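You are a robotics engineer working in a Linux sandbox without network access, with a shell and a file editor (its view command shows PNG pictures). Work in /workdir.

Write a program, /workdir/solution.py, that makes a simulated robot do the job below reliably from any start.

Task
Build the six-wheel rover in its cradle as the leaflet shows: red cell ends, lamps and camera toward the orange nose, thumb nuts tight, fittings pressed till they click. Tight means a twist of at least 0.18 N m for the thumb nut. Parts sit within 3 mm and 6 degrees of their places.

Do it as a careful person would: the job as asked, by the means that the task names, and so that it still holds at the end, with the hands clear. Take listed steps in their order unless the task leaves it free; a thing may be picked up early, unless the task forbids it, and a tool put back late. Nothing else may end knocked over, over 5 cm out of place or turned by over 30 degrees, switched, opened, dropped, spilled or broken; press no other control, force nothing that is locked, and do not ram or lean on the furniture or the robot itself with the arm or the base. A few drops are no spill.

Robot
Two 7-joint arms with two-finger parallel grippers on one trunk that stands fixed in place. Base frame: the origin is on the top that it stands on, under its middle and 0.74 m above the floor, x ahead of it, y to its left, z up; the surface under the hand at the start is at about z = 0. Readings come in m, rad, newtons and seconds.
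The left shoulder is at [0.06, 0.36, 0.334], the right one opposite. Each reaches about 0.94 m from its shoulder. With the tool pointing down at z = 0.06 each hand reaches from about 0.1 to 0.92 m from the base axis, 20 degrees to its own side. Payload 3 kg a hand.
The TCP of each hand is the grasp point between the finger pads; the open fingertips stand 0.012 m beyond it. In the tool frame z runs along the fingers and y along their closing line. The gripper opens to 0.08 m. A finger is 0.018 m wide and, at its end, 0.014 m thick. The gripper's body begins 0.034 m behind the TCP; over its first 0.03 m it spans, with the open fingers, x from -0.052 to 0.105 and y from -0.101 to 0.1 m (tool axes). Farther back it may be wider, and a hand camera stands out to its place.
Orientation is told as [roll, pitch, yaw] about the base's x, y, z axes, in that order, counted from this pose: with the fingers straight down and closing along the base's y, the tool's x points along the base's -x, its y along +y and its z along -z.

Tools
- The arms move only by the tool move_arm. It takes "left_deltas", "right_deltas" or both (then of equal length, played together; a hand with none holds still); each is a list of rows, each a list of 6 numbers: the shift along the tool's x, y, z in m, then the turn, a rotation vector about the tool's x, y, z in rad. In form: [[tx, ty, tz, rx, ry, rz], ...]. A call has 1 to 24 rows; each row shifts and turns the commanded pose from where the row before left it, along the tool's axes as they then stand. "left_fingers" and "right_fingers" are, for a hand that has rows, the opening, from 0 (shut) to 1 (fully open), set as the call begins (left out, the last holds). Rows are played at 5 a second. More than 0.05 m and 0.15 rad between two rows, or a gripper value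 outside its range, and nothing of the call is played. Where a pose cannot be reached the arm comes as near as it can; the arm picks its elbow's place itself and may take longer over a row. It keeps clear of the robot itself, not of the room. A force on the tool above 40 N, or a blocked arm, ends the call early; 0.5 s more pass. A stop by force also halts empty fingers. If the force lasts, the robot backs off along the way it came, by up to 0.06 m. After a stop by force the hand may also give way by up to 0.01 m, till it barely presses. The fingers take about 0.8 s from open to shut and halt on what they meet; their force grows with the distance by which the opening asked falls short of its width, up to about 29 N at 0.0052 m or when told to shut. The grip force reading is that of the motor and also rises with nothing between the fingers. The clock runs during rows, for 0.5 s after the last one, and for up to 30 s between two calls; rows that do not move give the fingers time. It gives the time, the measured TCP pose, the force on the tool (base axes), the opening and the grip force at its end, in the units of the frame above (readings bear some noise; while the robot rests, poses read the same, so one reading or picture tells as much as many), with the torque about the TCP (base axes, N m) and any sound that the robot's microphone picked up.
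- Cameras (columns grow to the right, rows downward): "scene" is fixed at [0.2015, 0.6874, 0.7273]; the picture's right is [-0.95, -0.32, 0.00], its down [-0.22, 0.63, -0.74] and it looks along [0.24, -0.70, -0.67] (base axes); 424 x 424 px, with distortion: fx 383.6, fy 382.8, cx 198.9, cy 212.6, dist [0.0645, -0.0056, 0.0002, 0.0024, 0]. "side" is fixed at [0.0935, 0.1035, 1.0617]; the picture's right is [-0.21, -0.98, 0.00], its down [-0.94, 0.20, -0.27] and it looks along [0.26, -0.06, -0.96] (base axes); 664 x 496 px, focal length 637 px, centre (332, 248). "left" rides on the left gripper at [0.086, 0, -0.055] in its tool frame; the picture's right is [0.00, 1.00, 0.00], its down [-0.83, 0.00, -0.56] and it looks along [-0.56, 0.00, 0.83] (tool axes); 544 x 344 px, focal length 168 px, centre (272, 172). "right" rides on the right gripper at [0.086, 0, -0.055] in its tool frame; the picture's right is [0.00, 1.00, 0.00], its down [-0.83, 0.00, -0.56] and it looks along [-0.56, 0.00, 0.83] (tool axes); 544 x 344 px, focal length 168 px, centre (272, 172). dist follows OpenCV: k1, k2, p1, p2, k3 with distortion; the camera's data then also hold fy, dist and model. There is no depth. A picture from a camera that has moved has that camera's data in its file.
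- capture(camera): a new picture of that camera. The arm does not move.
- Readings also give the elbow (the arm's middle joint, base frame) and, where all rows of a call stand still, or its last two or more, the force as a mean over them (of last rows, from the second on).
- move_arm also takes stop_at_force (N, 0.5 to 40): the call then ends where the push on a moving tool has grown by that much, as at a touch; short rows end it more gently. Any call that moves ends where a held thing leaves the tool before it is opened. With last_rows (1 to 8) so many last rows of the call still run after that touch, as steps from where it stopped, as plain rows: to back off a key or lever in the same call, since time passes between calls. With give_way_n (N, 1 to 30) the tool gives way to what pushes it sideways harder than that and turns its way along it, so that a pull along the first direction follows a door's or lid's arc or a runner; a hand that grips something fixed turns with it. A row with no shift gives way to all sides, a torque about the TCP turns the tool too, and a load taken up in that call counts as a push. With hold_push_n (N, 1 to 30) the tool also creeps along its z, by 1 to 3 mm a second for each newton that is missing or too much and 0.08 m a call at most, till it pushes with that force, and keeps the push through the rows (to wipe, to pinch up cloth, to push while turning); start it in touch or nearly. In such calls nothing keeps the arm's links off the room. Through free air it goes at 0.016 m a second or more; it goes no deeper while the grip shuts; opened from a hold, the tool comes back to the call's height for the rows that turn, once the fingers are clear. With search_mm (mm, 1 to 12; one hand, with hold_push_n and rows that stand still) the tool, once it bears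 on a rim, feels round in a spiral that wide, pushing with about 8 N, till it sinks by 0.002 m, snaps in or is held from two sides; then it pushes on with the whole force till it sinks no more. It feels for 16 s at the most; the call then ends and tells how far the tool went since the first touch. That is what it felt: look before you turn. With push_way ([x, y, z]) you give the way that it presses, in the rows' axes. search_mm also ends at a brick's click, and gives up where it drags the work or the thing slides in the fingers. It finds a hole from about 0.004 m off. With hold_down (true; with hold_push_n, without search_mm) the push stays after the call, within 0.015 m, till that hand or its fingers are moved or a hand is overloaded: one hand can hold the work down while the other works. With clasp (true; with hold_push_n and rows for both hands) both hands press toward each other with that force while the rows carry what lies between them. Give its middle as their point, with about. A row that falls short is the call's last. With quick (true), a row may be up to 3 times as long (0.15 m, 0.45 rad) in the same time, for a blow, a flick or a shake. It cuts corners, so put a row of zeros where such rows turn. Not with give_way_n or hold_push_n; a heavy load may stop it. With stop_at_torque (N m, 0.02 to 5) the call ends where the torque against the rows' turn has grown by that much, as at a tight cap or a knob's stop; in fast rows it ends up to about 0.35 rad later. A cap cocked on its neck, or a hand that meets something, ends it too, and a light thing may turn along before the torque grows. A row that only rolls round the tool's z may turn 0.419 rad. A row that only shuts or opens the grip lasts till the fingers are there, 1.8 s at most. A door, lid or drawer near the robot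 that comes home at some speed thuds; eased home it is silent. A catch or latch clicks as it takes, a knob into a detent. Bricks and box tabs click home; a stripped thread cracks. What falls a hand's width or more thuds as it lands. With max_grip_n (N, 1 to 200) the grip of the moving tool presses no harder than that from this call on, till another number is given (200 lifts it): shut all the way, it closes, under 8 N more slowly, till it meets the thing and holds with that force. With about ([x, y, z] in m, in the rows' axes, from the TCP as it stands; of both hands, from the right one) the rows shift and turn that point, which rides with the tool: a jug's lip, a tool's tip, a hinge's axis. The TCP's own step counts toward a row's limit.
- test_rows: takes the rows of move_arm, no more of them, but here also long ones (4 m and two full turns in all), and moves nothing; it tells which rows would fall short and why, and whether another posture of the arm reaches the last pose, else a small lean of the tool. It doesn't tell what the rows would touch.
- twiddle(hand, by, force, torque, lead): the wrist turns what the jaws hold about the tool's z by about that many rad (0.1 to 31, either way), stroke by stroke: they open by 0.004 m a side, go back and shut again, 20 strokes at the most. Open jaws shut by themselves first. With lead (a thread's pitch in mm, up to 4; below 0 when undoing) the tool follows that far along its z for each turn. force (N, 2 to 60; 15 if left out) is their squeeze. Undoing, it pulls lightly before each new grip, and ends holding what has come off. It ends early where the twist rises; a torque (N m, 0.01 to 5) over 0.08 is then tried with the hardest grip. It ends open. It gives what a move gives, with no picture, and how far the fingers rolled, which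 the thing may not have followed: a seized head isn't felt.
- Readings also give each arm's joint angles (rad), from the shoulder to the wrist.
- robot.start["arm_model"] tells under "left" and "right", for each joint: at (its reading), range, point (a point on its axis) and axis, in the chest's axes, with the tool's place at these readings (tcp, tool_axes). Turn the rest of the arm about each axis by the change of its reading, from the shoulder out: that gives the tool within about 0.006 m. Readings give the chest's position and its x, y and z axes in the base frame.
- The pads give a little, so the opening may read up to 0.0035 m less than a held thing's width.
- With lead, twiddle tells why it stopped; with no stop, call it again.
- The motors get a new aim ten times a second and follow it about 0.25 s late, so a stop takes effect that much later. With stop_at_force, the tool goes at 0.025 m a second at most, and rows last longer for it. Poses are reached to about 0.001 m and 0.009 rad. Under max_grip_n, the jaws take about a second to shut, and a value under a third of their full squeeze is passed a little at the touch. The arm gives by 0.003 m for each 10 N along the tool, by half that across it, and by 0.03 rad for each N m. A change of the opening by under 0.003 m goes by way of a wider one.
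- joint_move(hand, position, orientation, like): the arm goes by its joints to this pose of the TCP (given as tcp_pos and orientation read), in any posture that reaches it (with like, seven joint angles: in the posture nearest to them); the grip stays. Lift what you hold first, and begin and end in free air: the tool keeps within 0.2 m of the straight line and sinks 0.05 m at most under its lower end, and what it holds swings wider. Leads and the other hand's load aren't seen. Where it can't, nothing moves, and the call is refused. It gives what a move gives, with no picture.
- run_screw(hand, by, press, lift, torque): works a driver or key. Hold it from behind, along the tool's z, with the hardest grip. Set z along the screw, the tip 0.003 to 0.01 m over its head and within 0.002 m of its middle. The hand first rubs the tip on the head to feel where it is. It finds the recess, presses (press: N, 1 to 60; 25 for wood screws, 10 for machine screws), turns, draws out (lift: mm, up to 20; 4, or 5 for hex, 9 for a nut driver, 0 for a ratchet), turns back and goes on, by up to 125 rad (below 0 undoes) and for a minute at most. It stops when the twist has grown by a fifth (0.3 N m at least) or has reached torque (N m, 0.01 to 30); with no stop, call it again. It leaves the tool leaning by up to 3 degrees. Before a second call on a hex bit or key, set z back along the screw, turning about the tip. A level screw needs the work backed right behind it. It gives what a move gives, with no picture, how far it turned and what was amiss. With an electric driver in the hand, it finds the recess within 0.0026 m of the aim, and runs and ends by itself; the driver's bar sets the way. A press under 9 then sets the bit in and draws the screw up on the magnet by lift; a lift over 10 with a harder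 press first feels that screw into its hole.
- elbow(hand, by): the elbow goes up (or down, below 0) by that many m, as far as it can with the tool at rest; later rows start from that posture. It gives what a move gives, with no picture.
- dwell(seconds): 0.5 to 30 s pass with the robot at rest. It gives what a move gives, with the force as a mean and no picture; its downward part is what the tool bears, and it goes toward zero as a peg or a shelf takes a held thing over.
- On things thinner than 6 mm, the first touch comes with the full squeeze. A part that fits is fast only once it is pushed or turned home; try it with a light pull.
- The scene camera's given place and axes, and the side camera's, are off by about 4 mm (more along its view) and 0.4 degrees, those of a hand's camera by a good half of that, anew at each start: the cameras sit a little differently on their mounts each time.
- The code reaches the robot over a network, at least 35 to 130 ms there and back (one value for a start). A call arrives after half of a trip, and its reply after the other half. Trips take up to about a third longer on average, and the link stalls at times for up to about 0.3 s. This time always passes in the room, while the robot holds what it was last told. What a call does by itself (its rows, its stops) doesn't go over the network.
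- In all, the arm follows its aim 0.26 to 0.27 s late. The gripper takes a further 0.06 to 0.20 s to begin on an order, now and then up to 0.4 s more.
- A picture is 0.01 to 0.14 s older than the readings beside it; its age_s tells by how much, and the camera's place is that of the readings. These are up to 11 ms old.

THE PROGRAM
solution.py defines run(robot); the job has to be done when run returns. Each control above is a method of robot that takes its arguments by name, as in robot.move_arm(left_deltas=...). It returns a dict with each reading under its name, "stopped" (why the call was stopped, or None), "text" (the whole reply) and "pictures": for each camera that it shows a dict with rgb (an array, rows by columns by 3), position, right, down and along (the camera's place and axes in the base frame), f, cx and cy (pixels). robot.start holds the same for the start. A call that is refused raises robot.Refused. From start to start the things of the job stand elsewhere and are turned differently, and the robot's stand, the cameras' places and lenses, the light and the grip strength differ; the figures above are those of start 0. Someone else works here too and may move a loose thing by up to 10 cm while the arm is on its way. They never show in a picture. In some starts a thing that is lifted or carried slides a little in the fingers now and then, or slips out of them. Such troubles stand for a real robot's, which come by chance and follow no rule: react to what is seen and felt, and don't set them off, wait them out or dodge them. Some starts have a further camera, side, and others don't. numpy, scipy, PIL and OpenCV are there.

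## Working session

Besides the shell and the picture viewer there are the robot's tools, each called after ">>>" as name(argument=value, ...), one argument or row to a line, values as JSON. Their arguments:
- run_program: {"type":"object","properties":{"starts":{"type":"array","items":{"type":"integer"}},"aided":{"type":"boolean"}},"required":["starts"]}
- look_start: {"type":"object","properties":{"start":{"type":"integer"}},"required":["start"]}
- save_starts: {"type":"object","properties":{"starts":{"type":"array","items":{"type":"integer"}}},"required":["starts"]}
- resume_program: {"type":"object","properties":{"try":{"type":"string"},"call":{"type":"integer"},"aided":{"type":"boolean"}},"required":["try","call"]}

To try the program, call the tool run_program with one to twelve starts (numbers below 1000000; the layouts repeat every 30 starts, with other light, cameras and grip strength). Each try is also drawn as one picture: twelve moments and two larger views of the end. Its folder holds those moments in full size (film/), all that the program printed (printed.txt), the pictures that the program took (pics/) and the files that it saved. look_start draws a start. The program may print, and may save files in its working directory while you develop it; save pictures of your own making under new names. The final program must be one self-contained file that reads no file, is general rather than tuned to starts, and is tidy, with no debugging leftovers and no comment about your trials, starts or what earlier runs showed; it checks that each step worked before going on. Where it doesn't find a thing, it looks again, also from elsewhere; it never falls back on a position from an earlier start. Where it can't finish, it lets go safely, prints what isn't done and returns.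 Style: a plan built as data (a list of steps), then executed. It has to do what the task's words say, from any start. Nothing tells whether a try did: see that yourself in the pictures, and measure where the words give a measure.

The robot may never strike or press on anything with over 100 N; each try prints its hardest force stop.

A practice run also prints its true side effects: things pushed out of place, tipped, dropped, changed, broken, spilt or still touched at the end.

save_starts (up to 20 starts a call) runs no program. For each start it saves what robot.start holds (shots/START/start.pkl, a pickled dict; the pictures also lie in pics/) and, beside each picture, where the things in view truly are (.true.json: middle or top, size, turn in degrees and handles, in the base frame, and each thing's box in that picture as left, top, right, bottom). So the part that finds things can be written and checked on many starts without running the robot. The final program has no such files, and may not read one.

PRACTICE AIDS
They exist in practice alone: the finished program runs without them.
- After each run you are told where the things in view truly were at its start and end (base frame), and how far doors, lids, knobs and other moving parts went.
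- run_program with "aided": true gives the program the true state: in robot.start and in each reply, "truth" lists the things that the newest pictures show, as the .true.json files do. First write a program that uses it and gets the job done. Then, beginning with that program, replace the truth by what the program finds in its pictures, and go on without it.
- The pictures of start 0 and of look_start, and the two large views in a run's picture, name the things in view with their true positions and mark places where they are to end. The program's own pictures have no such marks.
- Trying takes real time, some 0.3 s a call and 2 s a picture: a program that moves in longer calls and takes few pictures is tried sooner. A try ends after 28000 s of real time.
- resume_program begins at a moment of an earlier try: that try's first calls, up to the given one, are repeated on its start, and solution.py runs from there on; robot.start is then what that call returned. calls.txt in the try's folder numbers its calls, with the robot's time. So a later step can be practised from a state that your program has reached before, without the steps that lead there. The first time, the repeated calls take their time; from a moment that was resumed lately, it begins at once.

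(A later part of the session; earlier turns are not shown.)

```bash
cd /workdir; wc -l src/*.py dev/*.py; cat src/s1_geometry.py src/s2_models.py
```

```text
   210 src/s10_planning.py
   242 src/s1_geometry.py
   145 src/s2_models.py
   193 src/s3_vision.py
   159 src/s4_arm.py
   120 src/s5_room.py
   141 src/s6_motion.py
   206 src/s7_kinds.py
   244 src/s8_finding.py
   203 src/s9_scene.py
    38 dev/ba.py
    35 dev/base.py
    17 dev/data.py
    28 dev/det.py
    85 dev/exp.py
    32 dev/fit_chassis.py
    51 dev/fit_parts.py
    42 dev/kin.py
   111 dev/mfit.py
    86 dev/off.py
    25 dev/pal.py
    33 dev/plan.py
    29 dev/rec.py
    13 dev/room.py
    11 dev/show.py
    24 dev/survey.py
    16 dev/t10.py
    23 dev/t11.py
     5 dev/t12.py
     9 dev/t13.py
    19 dev/t14.py
    23 dev/t15.py
    14 dev/t16.py
    11 dev/t17.py
    11 dev/t18.py
    12 dev/t19.py
    15 dev/t2.py
     5 dev/t20.py
    11 dev/t21.py
    11 dev/t22.py
     5 dev/t23.py
    26 dev/t24.py
    17 dev/t25.py
    13 dev/t3.py
    20 dev/t4.py
    17 dev/t5.py
    23 dev/t6.py
    19 dev/t7.py
     4 dev/t8.py
    29 dev/t9.py
  2881 total
import contextlib
import functools
import itertools
from dataclasses import dataclass

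import cv2
import numpy as np
from scipy import linalg, ndimage
from scipy.spatial.transform import Rotation

# ======================================================================================
# Geometry.  Lengths are in mm, angles in rad, poses are 4 x 4 matrices.
# ======================================================================================

X, Y, Z = np.eye(3)
DEG = np.pi / 180
TOOL_DOWN = np.diag([-1.0, 1.0, -1.0])


def unit(v):
    v = np.asarray(v, float)
    return v / np.maximum(np.linalg.norm(v, axis=-1, keepdims=True), 1e-12)


def rot(rotvec):
    return Rotation.from_rotvec(rotvec).as_matrix()


def rotvec(matrix):
    return Rotation.from_matrix(matrix).as_rotvec()


def pose(p=(0, 0, 0), r=np.eye(3)):
    p, r = np.asarray(p, float), np.asarray(r, float)
    out = np.zeros(np.broadcast_shapes(p.shape[:-1], r.shape[:-2]) + (4, 4))
    out[..., :3, :3], out[..., :3, 3], out[..., 3, 3] = r, p, 1
    return out


def inv(t):
    r = np.swapaxes(t[..., :3, :3], -1, -2)
    return pose(-(r @ t[..., :3, 3:])[..., 0], r)


def apply(t, points):
    return points @ np.swapaxes(t[..., :3, :3], -1, -2) + (t[:3, 3] if t.ndim == 2 else t[..., None, :3, 3])


def shifted(t, by):
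    return pose(by) @ t


def twist(x):
    """The small motion given by a shift x[:3] and a rotation vector x[3:]."""
    return pose(x[..., :3], rot(x[..., 3:]))


def untwist(t):
    return np.concatenate([t[..., :3, 3], rotvec(t[..., :3, :3])], -1)


def gap(a, b):
    """Distance and angle between two poses."""
    x = untwist(inv(a) @ b)
    return np.linalg.norm(x[..., :3], axis=-1), np.linalg.norm(x[..., 3:], axis=-1)


def between(a, b, fractions):
    """Poses on the straight way from a to b."""
    f = np.asarray(fractions, float)[:, None]
    turn = rotvec(a[:3, :3].T @ b[:3, :3])
    return pose(a[:3, 3] + f * (b[:3, 3] - a[:3, 3]), a[:3, :3] @ rot(f * turn))


def frame(z, y_hint):
    """Axes whose z is as given and whose y is as near to the hint as it can be."""
    z = unit(z)
    x = unit(np.cross(y_hint, z))
    return np.stack([x, np.cross(z, x), z], -1)


def sphere_points(n):
    k = np.arange(n) + 0.5
    z, a = 1 - 2 * k / n, k * np.pi * (3 - 5 ** 0.5)
    return np.stack([np.sqrt(1 - z * z) * np.cos(a), np.sqrt(1 - z * z) * np.sin(a), z], -1)


def ring(angles):
    return np.stack([np.cos(angles), np.sin(angles), np.zeros_like(angles)], -1)


@dataclass
class Solid:
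    """A box (size: half edges) or a cone about its z (size: lower radius, upper radius, half length)."""
    colour: str
    place: np.ndarray
    size: np.ndarray
    is_round: bool = False
    sharp: bool = True      # its outline is exact enough to measure by

    def planes(self):
        a, b, h = self.size
        if self.is_round:
            n = ring(np.arange(16) * np.pi / 8) + Z * (a - b) / (2 * h)
            d = np.r_[h, h, (a + b) / 2 / np.linalg.norm(n, axis=1)]
            n = np.r_[[Z, -Z], unit(n)]
        else:
            n, d = np.tile([Z, -Z, X, -X, Y, -Y], (3, 1)), np.tile([h, h, a, a, b, b], 3)
        n = n @ self.place[:3, :3].T
        return n, d + n @ self.place[:3, 3]

    def outline(self, eye, step):
        """Points and tangents on its edges, and on the contour seen from eye."""
        a, b, h = self.size
        lines, points, tangents = [], [], []
        if self.is_round:
            for r, z in ((a, -h), (b, h)):
                angles = np.linspace(0, 2 * np.pi, max(8, round(2 * np.pi * r / step)), endpoint=False)
                points.append(r * ring(angles) + z * Z)
                tangents.append(ring(angles + np.pi / 2))
            e = apply(inv(self.place), eye)
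            cos = ((a + b) / 2 + (b - a) / (2 * h) * e[2]) / max(np.hypot(e[0], e[1]), 1e-6)
            for u in ring(np.arctan2(e[1], e[0]) + np.array([-1, 1]) * np.arccos(np.clip(cos, -1, 1))):
                lines.append((a * u - h * Z, b * u + h * Z))
        else:
            corners = np.array(list(itertools.product((-a, a), (-b, b), (-h, h))))
            lines = [(corners[i], corners[i | bit]) for i in range(8) for bit in (1, 2, 4) if not i & bit]
        for p, q in lines:
            length = np.linalg.norm(q - p)
            n = int(np.clip(round(length / step), length > 1.3, 40))
            points.append(p + (np.arange(n)[:, None] + 0.5) / max(n, 1) * (q - p))
            tangents.append(np.tile(unit(q - p), (n, 1)))
        return apply(self.place, np.concatenate(points)), np.concatenate(tangents) @ self.place[:3, :3].T

    def surface(self, step):
        """Points on its faces with their normals and areas."""
        a, b, h = self.size
        out = []

        def cells(half):
            n = max(1, round(2 * half / step))
            return (np.arange(n) + 0.5) / n * 2 * half - half

        if self.is_round:
            slant = np.hypot(h, (a - b) / 2)
            for f in cells(slant) / slant:
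                r = (a + b) / 2 + (b - a) / 2 * f
                n = max(6, round(2 * np.pi * r / step))
                u = ring(np.arange(n) * 2 * np.pi / n + 7 * f)
                out.append((r * u + f * h * Z, unit(u + Z * (a - b) / (2 * h)),
                            np.full(n, 4 * np.pi * r * slant / n / len(cells(slant)))))
            for r, side in ((a, -1), (b, 1)):
                n = max(1, round(np.pi * r * r / step ** 2))
                k = np.arange(n)
                disc = ring(k * 2.39996) * (r * np.sqrt((k + 0.5 * (n > 1)) / n))[:, None]
                out.append((disc + side * h * Z, np.tile(side * Z, (n, 1)), np.full(n, np.pi * r * r / n)))
        else:
            for axis, side in itertools.product(range(3), (-1, 1)):
                spans = [[side * s] if i == axis else cells(s) for i, s in enumerate(self.size)]
                grid = np.array(list(itertools.product(*spans)))
                area = 4 * np.prod(self.size) / self.size[axis] / len(grid)
                out.append((grid, np.tile(side * np.eye(3)[axis], (len(grid), 1)), np.full(len(grid), area)))
        p, n, area = (np.concatenate(column) for column in zip(*out))
        return apply(self.place, p), n @ self.place[:3, :3].T, area


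def box(colour, xs, ys, zs, sharp=True):
    """A box between the given bounds; a single number stands for minus to plus that much."""
    bounds = np.array([np.sort(b) if np.ndim(b) else (-b, b) for b in (xs, ys, zs)], float)
    return Solid(colour, pose(bounds.mean(1)), np.diff(bounds)[:, 0] / 2, False, sharp)


def rod(colour, radius, span, at=(0, 0), axis=2, sharp=True):
    """A cylinder, or with two radii a cone, along an axis; at gives its two other coordinates."""
    axes = np.roll(np.eye(3), 2 - axis, axis=1)
    size = np.r_[np.broadcast_to(radius, 2), (span[1] - span[0]) / 2]
    return Solid(colour, pose(np.insert(np.array(at, float), axis, np.mean(span)), axes), size, True, sharp)


def moved(solids, t):
    return [Solid(s.colour, t @ s.place, s.size, s.is_round, s.sharp) for s in solids]


class Shape:
    """A rigid thing made of solids."""

    def __init__(self, solids):
        self.solids = solids
        self.normals, self.offsets = (np.array(c, np.float32) for c in zip(*(s.planes() for s in solids)))
        self.centres = np.array([s.place[:3, 3] for s in solids])
        self.radii = np.array([np.hypot(max(s.size[:2]), s.size[2]) * 1.03 if s.is_round
                               else np.linalg.norm(s.size) for s in solids])
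        signs = np.array(list(itertools.product((-1, 1), repeat=3)))
        halves = [np.r_[[max(s.size[:2]) * 1.03] * 2, s.size[2]] if s.is_round else s.size for s in solids]
        self.corners = np.array([apply(s.place, signs * half) for s, half in zip(solids, halves)])
        self.cache = {}

    def cast(self, origins, rays):
        """First hit of each unit ray: its distance (inf if none), the solid (-1) and the normal there."""
        origins = np.broadcast_to(origins, rays.shape)
        along = rays @ self.centres.T - (origins * rays).sum(1)[:, None]
        apart = ((origins ** 2).sum(1)[:, None] - 2 * origins @ self.centres.T + (self.centres ** 2).sum(1))
        ray, solid = np.nonzero((apart - along ** 2 < self.radii ** 2) & (along > -self.radii))
        normals = self.normals[solid]
        slope = np.einsum('nkj,nj->nk', normals, rays[ray].astype(np.float32))
        room = self.offsets[solid] - np.einsum('nkj,nj->nk', normals, origins[ray].astype(np.float32))
        t = room / np.where(np.abs(slope) < 1e-7, np.float32(1e-7), slope)
        entering = slope <= -1e-7
        entries = np.where(entering, t, -np.inf)
        face, entry = entries.argmax(1), entries.max(1)
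        hit = np.nonzero((entry > 0) & (entry < np.where(entering, np.inf, t).min(1)))[0]
        hit = hit[np.argsort(-entry[hit])]
        depth, index, normal = np.full(len(rays), np.inf), np.full(len(rays), -1), np.zeros(rays.shape)
        depth[ray[hit]], index[ray[hit]], normal[ray[hit]] = entry[hit], solid[hit], normals[hit, face[hit]]
        return depth, index, normal

    def depth_inside(self, points):
        """How deep each point lies in the shape; below 0 outside."""
        return np.max([(d - points @ n.T).min(1) for n, d in zip(self.normals, self.offsets)], 0)

    def outline(self, eye, step):
        parts = [(*s.outline(eye, step), i) for i, s in enumerate(self.solids) if s.sharp]
        return (np.concatenate([p for p, _, _ in parts]), np.concatenate([t for _, t, _ in parts]),
                np.concatenate([np.full(len(p), i) for p, _, i in parts]))

    def surface(self, step):
        """Outer surface samples: points, normals, areas and the solids they lie on."""
        if ('surface', step) not in self.cache:
            parts = [s.surface(step) for s in self.solids]
            owner = np.concatenate([np.full(len(p[0]), i) for i, p in enumerate(parts)])
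            p, n, area = (np.concatenate(column) for column in zip(*parts))
            outer = self.depth_inside(p + 0.05 * n) < 0
            self.cache['surface', step] = p[outer], n[outer], area[outer], owner[outer]
        return self.cache['surface', step]

    def cloud(self, step):
        """Points that cover its faces and edges, for keeping clear of it."""
        if ('cloud', step) not in self.cache:
            edges = np.concatenate([s.outline(1e3 * X, step)[0] for s in self.solids])
            points = np.r_[edges[self.depth_inside(edges) < 0.2], self.surface(step * 1.5)[0]]
            self.cache['cloud', step] = points
        return self.cache['cloud', step]
from s1_geometry import *  # SECTION

# ======================================================================================
# What the things look like.  The world frame is the cradle's: origin on the table under
# the middle of the chassis, x toward the nose, z up.  A part's own frame has its origin
# in the middle of its foot and, once the part is built in, its x toward the nose.
# ======================================================================================

MAT_TOP, PLATE_TOP, BLOCK_TOP, DECK_FOOT, DECK_TOP = 10.0, 36.0, 48.0, 63.0, 67.0
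WALL, SHELF_FRONT, SHELF_FOOT, SHELF_TOP = 438.0, 357.0, 360.0, 490.0
BOTH = (1, -1)


def pegs(colour, spots, z):
    return [s for at in spots for s in (rod(colour, 2.45, (z, z + 7), at), rod(colour, (2.45, 1.5), (z + 7, z + 9), at))]


def holes(spots, z=0.0, radius=3.0):
    return [rod('black', radius, (z - 0.08, z + 0.08), at) for at in spots]


def chassis_solids():
    z = PLATE_TOP
    solids = [box('teal', 104.7, 49.9, (z - 5.5, z))]
    for side, colour in ((1, 'blue'), (-1, 'yellow')):
        solids += pegs(colour, [(x + 9 * e, 36 * side) for x in (-70, 0, 70) for e in BOTH], z)
    for e, colour in ((1, 'orange'), (-1, 'teal')):
        solids += [box(colour, (104.7 * e, 139.8 * e), 24.8, (z - 5.5, BLOCK_TOP)),
                   rod('teal', 7, (z, DECK_FOOT), (96 * e, 0)),
                   rod('steel', 3, (DECK_FOOT, z + 41), (96 * e, 0)),
                   rod('steel', (3, 2), (z + 41, z + 44), (96 * e, 0), sharp=False)]
        solids += pegs(colour, [(128 * e, 14), (128 * e, -14)], BLOCK_TOP)
        solids += [box('teal', (92.2 * e, 99.8 * e), (34.2 * f, 41.8 * f), (z, DECK_FOOT)) for f in BOTH]
        for x in (18 * e, 62 * e):
            solids += [box('black', (x - 2.5, x + 2.5), 12.2, (z, z + 4), sharp=False)]
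            solids += [box('black', (x - 2.5, x + 2.5), (9.5 * f, 12.2 * f), (z, z + 8.3)) for f in BOTH]
    for x, colour in ((74.3, 'red'), (-5.6, 'red'), (5.6, 'steel'), (-74.3, 'steel')):
        solids += [box(colour, (x - 0.6, x + 0.6), 6, (z, z + 15), sharp=False)]
    return solids


def cradle_solids():
    solids = [box('wood', 139.8, 47.9, (MAT_TOP, PLATE_TOP - 5.5))]
    return solids + [box('wood', (32.1 * e, 37.9 * e), (50.6 * f, 56.4 * f), (MAT_TOP, PLATE_TOP))
                     for e in BOTH for f in BOTH]


def ground_solids():
    return [box('table', 645, (-500, WALL), (-30, 0), sharp=False),
            box('grey', 379.5, (-124.6, 189), (0, MAT_TOP), sharp=False)]


def furniture_solids():
    """The rails, battens and pins on the mat, the leaflet on its stand behind it, the bin and the cloth at its ends."""
    solids = [box('wood', (175.2 * e, 374.8 * e), (-37.8, -12.2), (MAT_TOP, 26.5)) for e in BOTH]
    solids += [box('wood', (65 * e, 75 * e), (110, 180), (MAT_TOP, 18), sharp=False) for e in BOTH]
    solids += [box('wood', (x - 4, x + 4), (y - 2, y + 2), (MAT_TOP, 15), sharp=False)
               for x in (-337, -293, -242, -198) for y in (54.5, 74)]
    solids += moved([box('paper', 210, (0, 297), (-3, 0))], pose((0, 208.8, 7.6), rot(60 * DEG * X)))
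    solids += [box('stand', 205, (215, WALL), (0, 8), sharp=False), box('bin', (-642, -402), (-115, 195), (0, 91), sharp=False),
               box('cloth', (450, 630), (-35, 210), (0, 2), sharp=False)]
    return solids


def robot_solids(shoulders):
    """The feet of the arms and the pole between them, in the robot's base frame."""
    solids = [rod('robot', 50, (0, 700), sharp=False)]
    for x, y, z in shoulders:
        solids += [box('robot', (x - 154, x + 30), (y - 95, y + 95), (0, 60), sharp=False),
                   rod('robot', 74, (0, 140), (x, y), sharp=False), rod('robot', 62, (140, z + 60), (x, y), sharp=False)]
    return solids


def wheel_solids(colour):
    return [box(colour, 16.8, 12.8, (0, 23.8)), box('white', 9, 7.1, (23.8, 23.9)),
            rod('black', 28.4, (17, 35), (0, 11.3), 1), rod('mint', 17.8, (35, 36.3), (0, 11.3), 1),
            rod('black', 4, (12.8, 17), (0, 11.3), 1, sharp=False)] + holes([(9, 0), (-9, 0)])


def cell_solids():
    return [rod('green', 9, (-32, 20), (0, 9), 0), rod('red', 8.9, (20, 32), (0, 9), 0)]


def bumper_solids():
    return [box('black', 8.8, 27.8, (0, 15.8)), box('red', 6, 25, (15.8, 16))]


def lamp_solids():
    return ([box('cream', 8.85, 27.85, (0, 17.7))] + holes([(0, 14), (0, -14)])
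            + [s for y in (-17, 0, 17) for s in (rod('steel', 3.5, (8.85, 11.2), (y, 9.7), 0, sharp=False),
                                                 rod('yellow', 4.7, (11.2, 12.9), (y, 9.7), 0))])


def deck_solids():
    return ([box('cream', 112, 47, (0, 4)), box('orange', 29.6, 11.7, (4, 25.7)),
             rod('cream', 14.4, (4, 11.2), (60, -27)), rod('cream', 12.2, (11.2, 11.25), (60, -27)),
             box('orange', (16, 27), (-35.5, -26), (4, 4.05), sharp=False)]
            + holes([(96, 0), (-96, 0)], 4, 3.4) + pegs('orange', [(14, 0), (-14, 0)], 25.7)
            + pegs('cream', [(56, 28), (68, 28), (-63.5, 27), (-64, -30)], 4))


def nut_solids():
    return [rod('orange', 12.1, (0, 13.8))] + holes([(0, 0)], 13.8) + holes([(0, 0)])


def canister_solids():
    return [rod('steel', 11.6, (0, 26)), rod('red', 12.3, (26, 32.5))]


def panel_solids():
    return [box('black', 22.7, 11.5, (0, 10.5)), box('white', 37.6, 27.7, (10.5, 17.5)), box('navy', 35, 25.2, (17.5, 17.6))]


def mast_solids():
    return ([box('cream', 11.9, 8.9, (0, 11)), box('cream', 5.7, 5.7, (11, 78)), box('cream', 10.9, 7.9, (78, 81))]
            + pegs('cream', [(6, 0), (-6, 0)], 81) + holes([(6, 0), (-6, 0)]))


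def whip_solids():
    return [rod('black', 9, (0, 17.5)), rod('black', 2, (17.5, 70)), rod('red', 3.4, (70, 77), sharp=False)]


def dish_solids():
    return [rod('white', 9.8, (0, 20)), rod('white', 4.5, (20, 25), sharp=False),
            rod('white', (9, 21), (25, 33), sharp=False), rod('white', 21.2, (33, 35.3)),
            rod('white', 1.5, (35.3, 43), sharp=False), rod('white', 3, (43, 45), sharp=False)] + holes([(0, 0)])


def camera_solids():
    return ([box('teal', 11.9, 20.9, (0, 21.6))] + holes([(6, 0), (-6, 0)])
            + [s for f in BOTH for s in (rod('cream', 7.2, (11.9, 16), (10.5 * f, 12), 0),
                                         rod('black', 4.8, (16, 16.1), (10.5 * f, 12), 0))])


def finger_solids(opening):
    """Both fingers in the tool frame."""
    h = opening / 2
    return [box('hand', half, (h * e, (h + thick) * e), zs) for e in BOTH
            for half, thick, zs in ((9, 14.5, (-5, 12)), (9.5, 21, (-16, -5)), (10.5, 26.5, (-36, -16)))]


def palm_solids():
    """The gripper's body with the camera, in the tool frame."""
    return [box('hand', 21, 101, (-50, -34)), box('hand', 32, 103, (-110, -50)), box('hand', (-52, -30), 17, (-90, -42)),
            box('hand', (68, 105), 18, (-78, -38)), box('hand', (30, 90), 15, (-110, -58))]
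```

```bash
cd /workdir; cat src/s3_vision.py src/s4_arm.py
```

```text
from s2_models import *  # SECTION

# ======================================================================================
# Pictures: drawing what is expected in them, and measuring a thing's pose by its edges.
# ======================================================================================


@dataclass(eq=False)
class Body:
    """A shape at a place in the world."""
    shape: Shape
    place: np.ndarray


def camera_pose(picture):
    axes = np.stack([picture['right'], picture['down'], picture['along']], 1)
    return pose(1000 * np.array(picture['position']), rot(rotvec(axes)))


class View:
    """One picture of a hand's camera."""

    def __init__(self, hand, picture):
        self.hand, self.opening = hand, hand.opening
        self.rgb = np.ascontiguousarray(picture['rgb'])
        self.height, self.width = self.rgb.shape[:2]
        self.focal, self.centre = picture['f'], np.array([picture['cx'], picture['cy']]) - 0.5
        self.reported = shifted(camera_pose(picture), -hand.camera_bias)
        self.free, self.misfits = self.clear_of_gripper(), None

    @property
    def camera(self):
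        return self.hand.base @ self.reported @ self.hand.mount_error

    @property
    def eye(self):
        return self.camera[:3, 3]

    @property
    def tool(self):
        return self.hand.base @ self.reported @ inv(self.hand.mount)

    def clear_of_gripper(self):
        gripper = Shape(finger_solids(self.opening) + palm_solids()[:2])
        _, index = self.draw([Body(gripper, self.tool)])
        free = cv2.erode((index < 0).astype(np.uint8), np.ones((7, 7), np.uint8), borderValue=0)
        return free > 0

    def pixels(self, points):
        """Pixels and depths of points given in the camera's frame."""
        depth = np.maximum(points[..., 2], 1e-3)
        return points[..., :2] / depth[..., None] * self.focal + self.centre, depth

    def project(self, points):
        return self.pixels(apply(inv(self.camera), points))

    def rays(self, pixels):
        return unit(np.c_[(pixels - self.centre) / self.focal, np.ones(len(pixels))])

    def read(self, image, pixels):
        """The image's values at the pixels; those outside it read its border."""
        u, v = np.moveaxis(np.rint(pixels).clip(0, [self.width - 1, self.height - 1]).astype(np.intp), -1, 0)
        return image[v, u]

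    def draw(self, bodies):
        """Inverse depth and the number of the nearest solid (-1: none) at every pixel."""
        nearness = np.zeros((self.height, self.width), np.float32)
        index = np.full(nearness.shape, -1, np.int16)
        xs = ((np.arange(self.width) - self.centre[0]) / self.focal).astype(np.float32)
        ys = ((np.arange(self.height) - self.centre[1]) / self.focal).astype(np.float32)[:, None]
        numbers = itertools.count()
        for body in bodies:
            shape, eye = body.shape, inv(body.place) @ self.camera
            corners, depths = self.pixels(apply(inv(eye), shape.corners))
            boxes = np.c_[corners.min(1), corners.max(1) + 2].clip(0, [self.width, self.height] * 2).astype(int)
            boxes[depths.min(1) < 1] = 0, 0, self.width, self.height
            room = shape.offsets - shape.normals @ eye[:3, 3]
            slopes = (shape.normals @ eye[:3, :3] / np.where(room == 0, 1e-6, room)[..., None]).astype(np.float32)
            for solid, (u0, v0, u1, v1), planes, sides, depth, number in zip(shape.solids, boxes, slopes, room, depths, numbers):
                if u0 >= u1 or v0 >= v1 or depth.max() < 1 or sides.min() >= 0:
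                    continue
                entry, leave = np.inf, np.float32(0)
                for (a, b, c), side in zip(planes[:None if solid.is_round else 6], sides):
                    w = a * xs[u0:u1] + (b * ys[v0:v1] + c)
                    entry, leave = (np.minimum(entry, w), leave) if side < 0 else (entry, np.maximum(leave, w))
                hit = (entry > leave) & (entry > nearness[v0:v1, u0:u1])
                nearness[v0:v1, u0:u1][hit], index[v0:v1, u0:u1][hit] = entry[hit], number
        return nearness, index

    def edges_of(self, body, cover, spacing):
        """The body's edges that should show: points, tangents (in its frame) and weights.

        cover is the inverse depth of whatever else may stand in front of it."""
        shape, eye = body.shape, inv(body.place) @ self.camera
        origin = eye[:3, 3]
        step = spacing * np.linalg.norm(origin - shape.centres, axis=1).clip(60).mean() / self.focal
        points, tangents, owner = shape.outline(origin, step)
        pixels, depth = self.pixels(apply(inv(eye), points))
        keep = np.nonzero((depth > 20) & self.read(self.free, pixels) & (self.read(cover, pixels) * (depth - 4) < 1))[0]
        away = points[keep] - origin
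        keep = keep[shape.cast(origin, unit(away))[0] > np.linalg.norm(away, axis=1) - 0.8]
        points, tangents, owner, pixels = points[keep], tangents[keep], owner[keep], pixels[keep]
        across = self.across(inv(eye), points, tangents)
        sides = [shape.cast(origin, self.rays(pixels + s * across) @ eye[:3, :3].T)[1:] for s in (-2.5, -1.2, 1.2, 2.5)]
        colours = np.array([s.colour for s in shape.solids] + ['none'])
        far_a, near_a, near_b, far_b = (colours[solid] for solid, _ in sides)
        crease = (sides[1][1] * sides[2][1]).sum(1) < 0.5
        keep = (((sides[1][0] == owner) | (sides[2][0] == owner)) & ((near_a != near_b) | crease)
                & (far_a == near_a) & (far_b == near_b))
        return points[keep], tangents[keep], np.where(near_a != near_b, 1.0, 0.5)[keep]

    def across(self, to_camera, points, tangents):
        along = unit(self.pixels(apply(to_camera, points + 0.1 * tangents))[0] - self.pixels(apply(to_camera, points))[0])
        return np.c_[-along[:, 1], along[:, 0]]

    def edge_rows(self, to_camera, edges, reach):
        """For each edge point: how it moves with the camera's seat (6) and with the thing (6), how far off
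        the picture's edge lies, how clear that is, and its weight."""
        points, tangents, weights = edges
        seen = apply(to_camera, points)
        (pixels, depth), across = self.pixels(seen), self.across(to_camera, points, tangents)
        slope = np.c_[across, -(across * seen[:, :2]).sum(1) / depth] * (self.focal / depth)[:, None]
        own = slope @ to_camera[:3, :3]
        miss, clear = self.nearest_edge(pixels, across, reach)
        return np.c_[-slope, np.cross(slope, seen), own, np.cross(points, own), miss, clear, weights]

    def nearest_edge(self, pixels, across, reach):
        """How far across from each pixel the picture has an edge, and how clear that edge is (0 to 1)."""
        steps = np.arange(-reach - 1.5, reach + 1.6, 0.5)
        grid = pixels[:, None] + steps[:, None] * across[:, None]
        profile = 0
        for aside in (-0.8, 0, 0.8):
            at = (grid + aside * np.c_[across[:, 1], -across[:, 0]][:, None]).astype(np.float32)
            profile = profile + cv2.remap(self.rgb, at[..., 0], at[..., 1], cv2.INTER_CUBIC) / 3
        profile = profile.clip(1, 255)
        level = profile.mean((1, 2), keepdims=True)
        light = level * (profile / level) ** 2.2 / 2.2
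        slope, steps = np.linalg.norm(light[:, 4:] - light[:, :-4], axis=2), steps[2:-2]
        peak = (slope[:, 1:-1] > slope[:, 2:]) & (slope[:, 1:-1] >= slope[:, :-2])
        merit = peak * slope[:, 1:-1] ** 0.7 * np.exp(-0.5 * (steps[1:-1] / (0.6 * reach)) ** 2)
        row, best = np.arange(len(pixels)), merit.argmax(1) + 1
        a, b, c = (slope[row, best + k] for k in (-1, 0, 1))
        return (steps[best] + 0.25 * (a - c) / np.minimum(a - 2 * b + c, -1e-6),
                (merit.max(1) > 0) * np.clip((b - 4) / 20, 0, 1))


def stiffness(shift, turn):
    """The weight of a belief that a pose is right within so many mm and degrees."""
    return np.diag(1 / np.r_[np.broadcast_to(shift, 3), np.broadcast_to(turn, 3) * DEG] ** 2)


def stiffness_at(pivot, shift, turn):
    """The same for a belief about a frame that is fixed to the thing at the pivot."""
    r, p = pivot[:3, :3].T, pivot[:3, 3]
    to_pivot = np.block([[r, -r @ np.cross(np.eye(3), p)], [np.zeros((3, 3)), r]])
    return to_pivot.T @ stiffness(shift, turn) @ to_pivot


def robust_step(rows, prior, drift, reach):
    """The correction that fits most of the measured edges, and the share of them that it fits."""
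    jacobian, (miss, clear, weights) = rows[:, :-3], rows[:, -3:].T
    step = np.zeros(len(prior))
    for width in (0.8, 0.6, 0.4, 0.3, 0.3):
        w = clear * weights / (1 + ((miss - jacobian @ step) / (width * reach)) ** 2) ** 2
        step = np.linalg.solve(jacobian.T @ (jacobian * w[:, None]) + prior, jacobian.T @ (w * miss) - prior @ drift)
    return step, np.average((np.abs(miss - jacobian @ step) < 0.7) * np.minimum(1, 4 * clear), weights=weights)


def fit_edges(body, views, covers, belief, reaches=(4, 3, 2, 1.5), spacing=2.0):
    """The body's place that best matches the pictures' edges, and the share of its edges that were found."""
    place, support, edges, drawn_at = body.place, 0.0, None, None
    for reach in reaches:
        if drawn_at is None or np.any(np.array(gap(drawn_at, place)) > (2, 0.06)):
            edges, drawn_at = [v.edges_of(Body(body.shape, place), c, spacing) for v, c in zip(views, covers)], place
        rows = [v.edge_rows(inv(v.camera) @ place, e, reach)[:, 6:] for v, e in zip(views, edges) if len(e[0])]
        if not rows:
            break
        step, support = robust_step(np.concatenate(rows), belief, untwist(inv(body.place) @ place), reach)
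        place = place @ twist(step)
    return place, support


def calibrate(hand, views, shape):
    """Corrects the seat of the hand's camera, and the hand's idea of the world, from pictures of the shape
    that stands at the world's origin.  Returns the share of edges that were found."""
    prior = linalg.block_diag(stiffness(5, 0.4), stiffness((20, 20, 0.001), (0.001, 0.001, 5)))
    for k, reach in enumerate((8, 8, 6, 6, 4, 4, 3, 3, 2, 2, 1.5, 1.5)):
        if k % 4 == 0:
            edges = [v.edges_of(Body(shape, pose()), np.zeros(v.free.shape), 3) for v in views]
        rows = [v.edge_rows(inv(v.camera), e, reach) for v, e in zip(views, edges) if len(e[0])]
        step, support = robust_step(np.concatenate(rows), prior, np.r_[untwist(hand.mount_error), np.zeros(6)], reach)
        hand.mount_error, hand.base = hand.mount_error @ twist(step[:6]), inv(twist(step[6:])) @ hand.base
    return support
from s3_vision import *  # SECTION

# ======================================================================================
# The arms.
# ======================================================================================

ROW_SHIFT, ROW_TURN, ROWS_PER_CALL = 48.0, 0.145, 24
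FULL_OPENING, WRIST_BEHIND = 80.0, 207.0
CAMERA_SEAT = 85.65, 0.0, -54.5
FINGER_POINTS = Shape(finger_solids(0)[:3]).cloud(3.5)
FINGER_POINTS, FINGER_SIDES = (np.r_[FINGER_POINTS, FINGER_POINTS * [1, -1, 1]], np.repeat([Y, -Y], len(FINGER_POINTS), 0))
PALM_POINTS = Shape(palm_solids()).cloud(8)
PALM_POINTS = PALM_POINTS[(PALM_POINTS[:, 2] > -85) | (np.abs(PALM_POINTS[:, 1]) > 95)]


def finger_points(inner, outer, every=1):
    """Points on all that the fingers sweep between two openings (numbers, or one pair for each pose)."""
    inner, outer = (np.asarray(opening, float)[..., None] for opening in (inner, outer))
    points = FINGER_POINTS[::every]
    return points + np.where(np.abs(points[:, 1]) < 0.5, inner, outer)[..., None] / 2 * FINGER_SIDES[::every]


class Trouble(Exception):
    """A step did not go as it should."""


@contextlib.contextmanager
def noting_trouble():
    """For what the job can do without."""
    try:
        yield
    except Trouble as trouble:
        print('Going on without that:', trouble)


class Arm:
    """Kinematics of one arm in the robot's base frame, for many postures at once."""

    def __init__(self, model, chest):
        self.at = np.array(model['at'])
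        self.low, self.high = np.array(model['range']).T
        self.points, self.axes = apply(chest, 1000 * np.array(model['point'])), unit(model['axis']) @ chest[:3, :3].T
        self.tool = chest @ pose(1000 * np.array(model['tcp']), rot(rotvec(np.array(model['tool_axes']).T)))
        self.cross = np.array([np.cross(np.eye(3), a) for a in self.axes])

    def forward(self, joints):
        """A point on each joint's axis, the axes, and the tool's pose."""
        turn = (joints - self.at)[..., None, None]
        turns = np.eye(3) + np.sin(turn) * self.cross + (1 - np.cos(turn)) * (self.cross @ self.cross)
        r, t, points, axes = np.tile(np.eye(3), (len(joints), 1, 1)), 0, [], []
        for j in range(7):
            points.append(r @ self.points[j] + t)
            axes.append(r @ self.axes[j])
            r = r @ turns[:, j]
            t = points[-1] - r @ self.points[j]
        return np.stack(points, 1), np.stack(axes, 1), pose(t, r) @ self.tool

    def natural(self, tools):
        """Elbow-up postures to begin the search for these poses with."""
        wrist = tools[:, :3, 3] - WRIST_BEHIND * tools[:, :3, 2] - self.points[0]
        bearing = np.arctan2(wrist[:, 1], wrist[:, 0])
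        upright = rot(np.cross(tools[:, :3, 2], -Z) / np.sinc(np.arccos(-tools[:, 2, 2].clip(-0.99, 1)) / np.pi)[:, None]) @ tools[:, :3, :3]
        side, middle = self.axes[0, 2], (self.low[6] + self.high[6]) / 2
        joints = np.tile([0, -0.2, 0, 2.1, 0, 1.2, 0], (len(tools), 1))
        joints[:, 0] = side * bearing
        roll = side * (bearing - np.arctan2(-upright[:, 0, 1], upright[:, 1, 1]))
        joints[:, 6] = (roll - middle + np.pi) % (2 * np.pi) - np.pi + middle
        return joints.clip(self.low + 0.2, self.high - 0.2)

    def inverse(self, tools, joints=None, rounds=36):
        """Joint angles for the poses, and which of them are reached."""
        joints = self.natural(tools) if joints is None else np.array(np.broadcast_to(joints, (len(tools), 7)))
        low, high = self.low + 0.05, self.high - 0.05
        for k in range(rounds):
            points, axes, now = self.forward(joints)
            miss = np.c_[(tools - now)[:, :3, 3] / 1000, 0.3 * rotvec(tools[:, :3, :3] @ now[:, :3, :3].transpose(0, 2, 1))]
            jacobian = np.concatenate([np.cross(axes, now[:, None, :3, 3] - points) / 1000, 0.3 * axes], 2).transpose(0, 2, 1)
            room = np.minimum(joints - low, high - joints)
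            ease = (0.1 * np.sign(low + high - 2 * joints) * (1 - room / 0.3).clip(0, 1)
                    - joints * [0, 0, 0.15, 0, 0.045, 0, 0]) * (k < rounds - 8)
            free = jacobian * (room / 0.15).clip(0.02, 1)[:, None]
            push = np.linalg.solve(free @ jacobian.transpose(0, 2, 1) + 2e-4 * np.eye(6), miss[..., None] - jacobian @ ease[..., None])
            step = ease + (free.transpose(0, 2, 1) @ push)[..., 0]
            joints = (joints + step * np.minimum(1, 0.4 / np.abs(step).max(1).clip(1e-9))[:, None]).clip(low, high)
        return joints, np.linalg.norm(miss, axis=1) < 1e-3

    def room(self, joints):
        """How far the nearest joint is from the end of its range."""
        return np.minimum(joints - self.low, self.high - joints).min(-1)


class Hand:
    """One gripper with its arm and camera, moved in world coordinates."""

    def __init__(self, robot, name):
        start = robot.start
        self.robot, self.name = robot, name
        chest = pose(1000 * np.array(start['chest position']), np.array(start['chest axes']).T)
        self.arm = Arm(start['arm_model'][name], chest)
        self.base = pose()          # the robot's base frame in the world, as this arm reads it
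        self.mount_error = pose()   # how the camera sits, against how it is said to
        self.load = self.held = None    # the part in the fingers, and its pose in the tool frame
        self.clicks = 0
        self.note(start)
        camera = camera_pose(start['pictures'][name])
        self.mount = pose(CAMERA_SEAT, (inv(self.reported) @ camera)[:3, :3])
        self.camera_bias = (camera - self.reported @ self.mount)[:3, 3]

    def note(self, reply):
        def reading(key):
            return np.array(reply[f'{self.name}_{key}'], float)

        self.reported = pose(1000 * reading('tcp_pos'), Rotation.from_euler('xyz', reading('orientation')).as_matrix() @ TOOL_DOWN)
        self.joints, self.opening = reading('joint angles'), 1000 * reading('opening')
        self.force = self.base[:3, :3] @ reading('ft_force')
        self.torque = self.base[:3, :3] @ reading('wrist_torque')
        self.stopped, self.text = reply.get('stopped'), reply['text']
        self.clicks += 'snap' in self.text or 'click' in self.text

    @property
    def pose(self):
        return self.base @ self.reported

    def points(self):
        """Points on the hand and on what it holds, in the tool frame."""
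        load = [apply(self.held, self.load.shape.cloud(5))] if self.load else []
        return np.concatenate([finger_points(self.opening, self.opening), PALM_POINTS] + load)

    def look(self):
        return View(self, self.robot.capture(camera=self.name)['pictures'][self.name])

    def reach(self, tools, joints=None):
        return self.arm.inverse(inv(self.base) @ tools, joints)

    def rows(self, waypoints, step=ROW_SHIFT):
        poses = [self.pose]
        for goal in waypoints:
            shift, turn = gap(poses[-1], goal)
            n = int(np.ceil(max(shift / step, turn / ROW_TURN, 1e-6)))
            poses += list(between(poses[-1], goal, np.arange(1, n + 1) / n))
        poses = np.array(poses)
        return (untwist(inv(poses[:-1]) @ poses[1:]) / [1000, 1000, 1000, 1, 1, 1]).tolist() if len(poses) > 1 else []

    def move(self, waypoints=(), opening=None, still=0, step=ROW_SHIFT, **options):
        """Goes through the poses, then stands for so many rows.  Returns whether nothing stopped it."""
        rows = self.rows(waypoints, step) + [[0.0] * 6] * still
        if opening is not None:
            options[f'{self.name}_fingers'] = float(np.clip(opening / FULL_OPENING, 0, 1))
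        for k in range(0, len(rows), ROWS_PER_CALL):
            self.note(self.robot.move_arm(**{f'{self.name}_deltas': rows[k:k + ROWS_PER_CALL]}, **options))
            if self.stopped:
                return False
        return True

    def swing(self, joints):
        """Goes by the joints; for free air only."""
        goal = self.arm.forward(joints[None])[2][0]
        self.note(self.robot.joint_move(hand=self.name, position=(goal[:3, 3] / 1000).tolist(), like=joints.tolist(),
                                        orientation=Rotation.from_matrix(goal[:3, :3] @ TOOL_DOWN).as_euler('xyz').tolist()))
```

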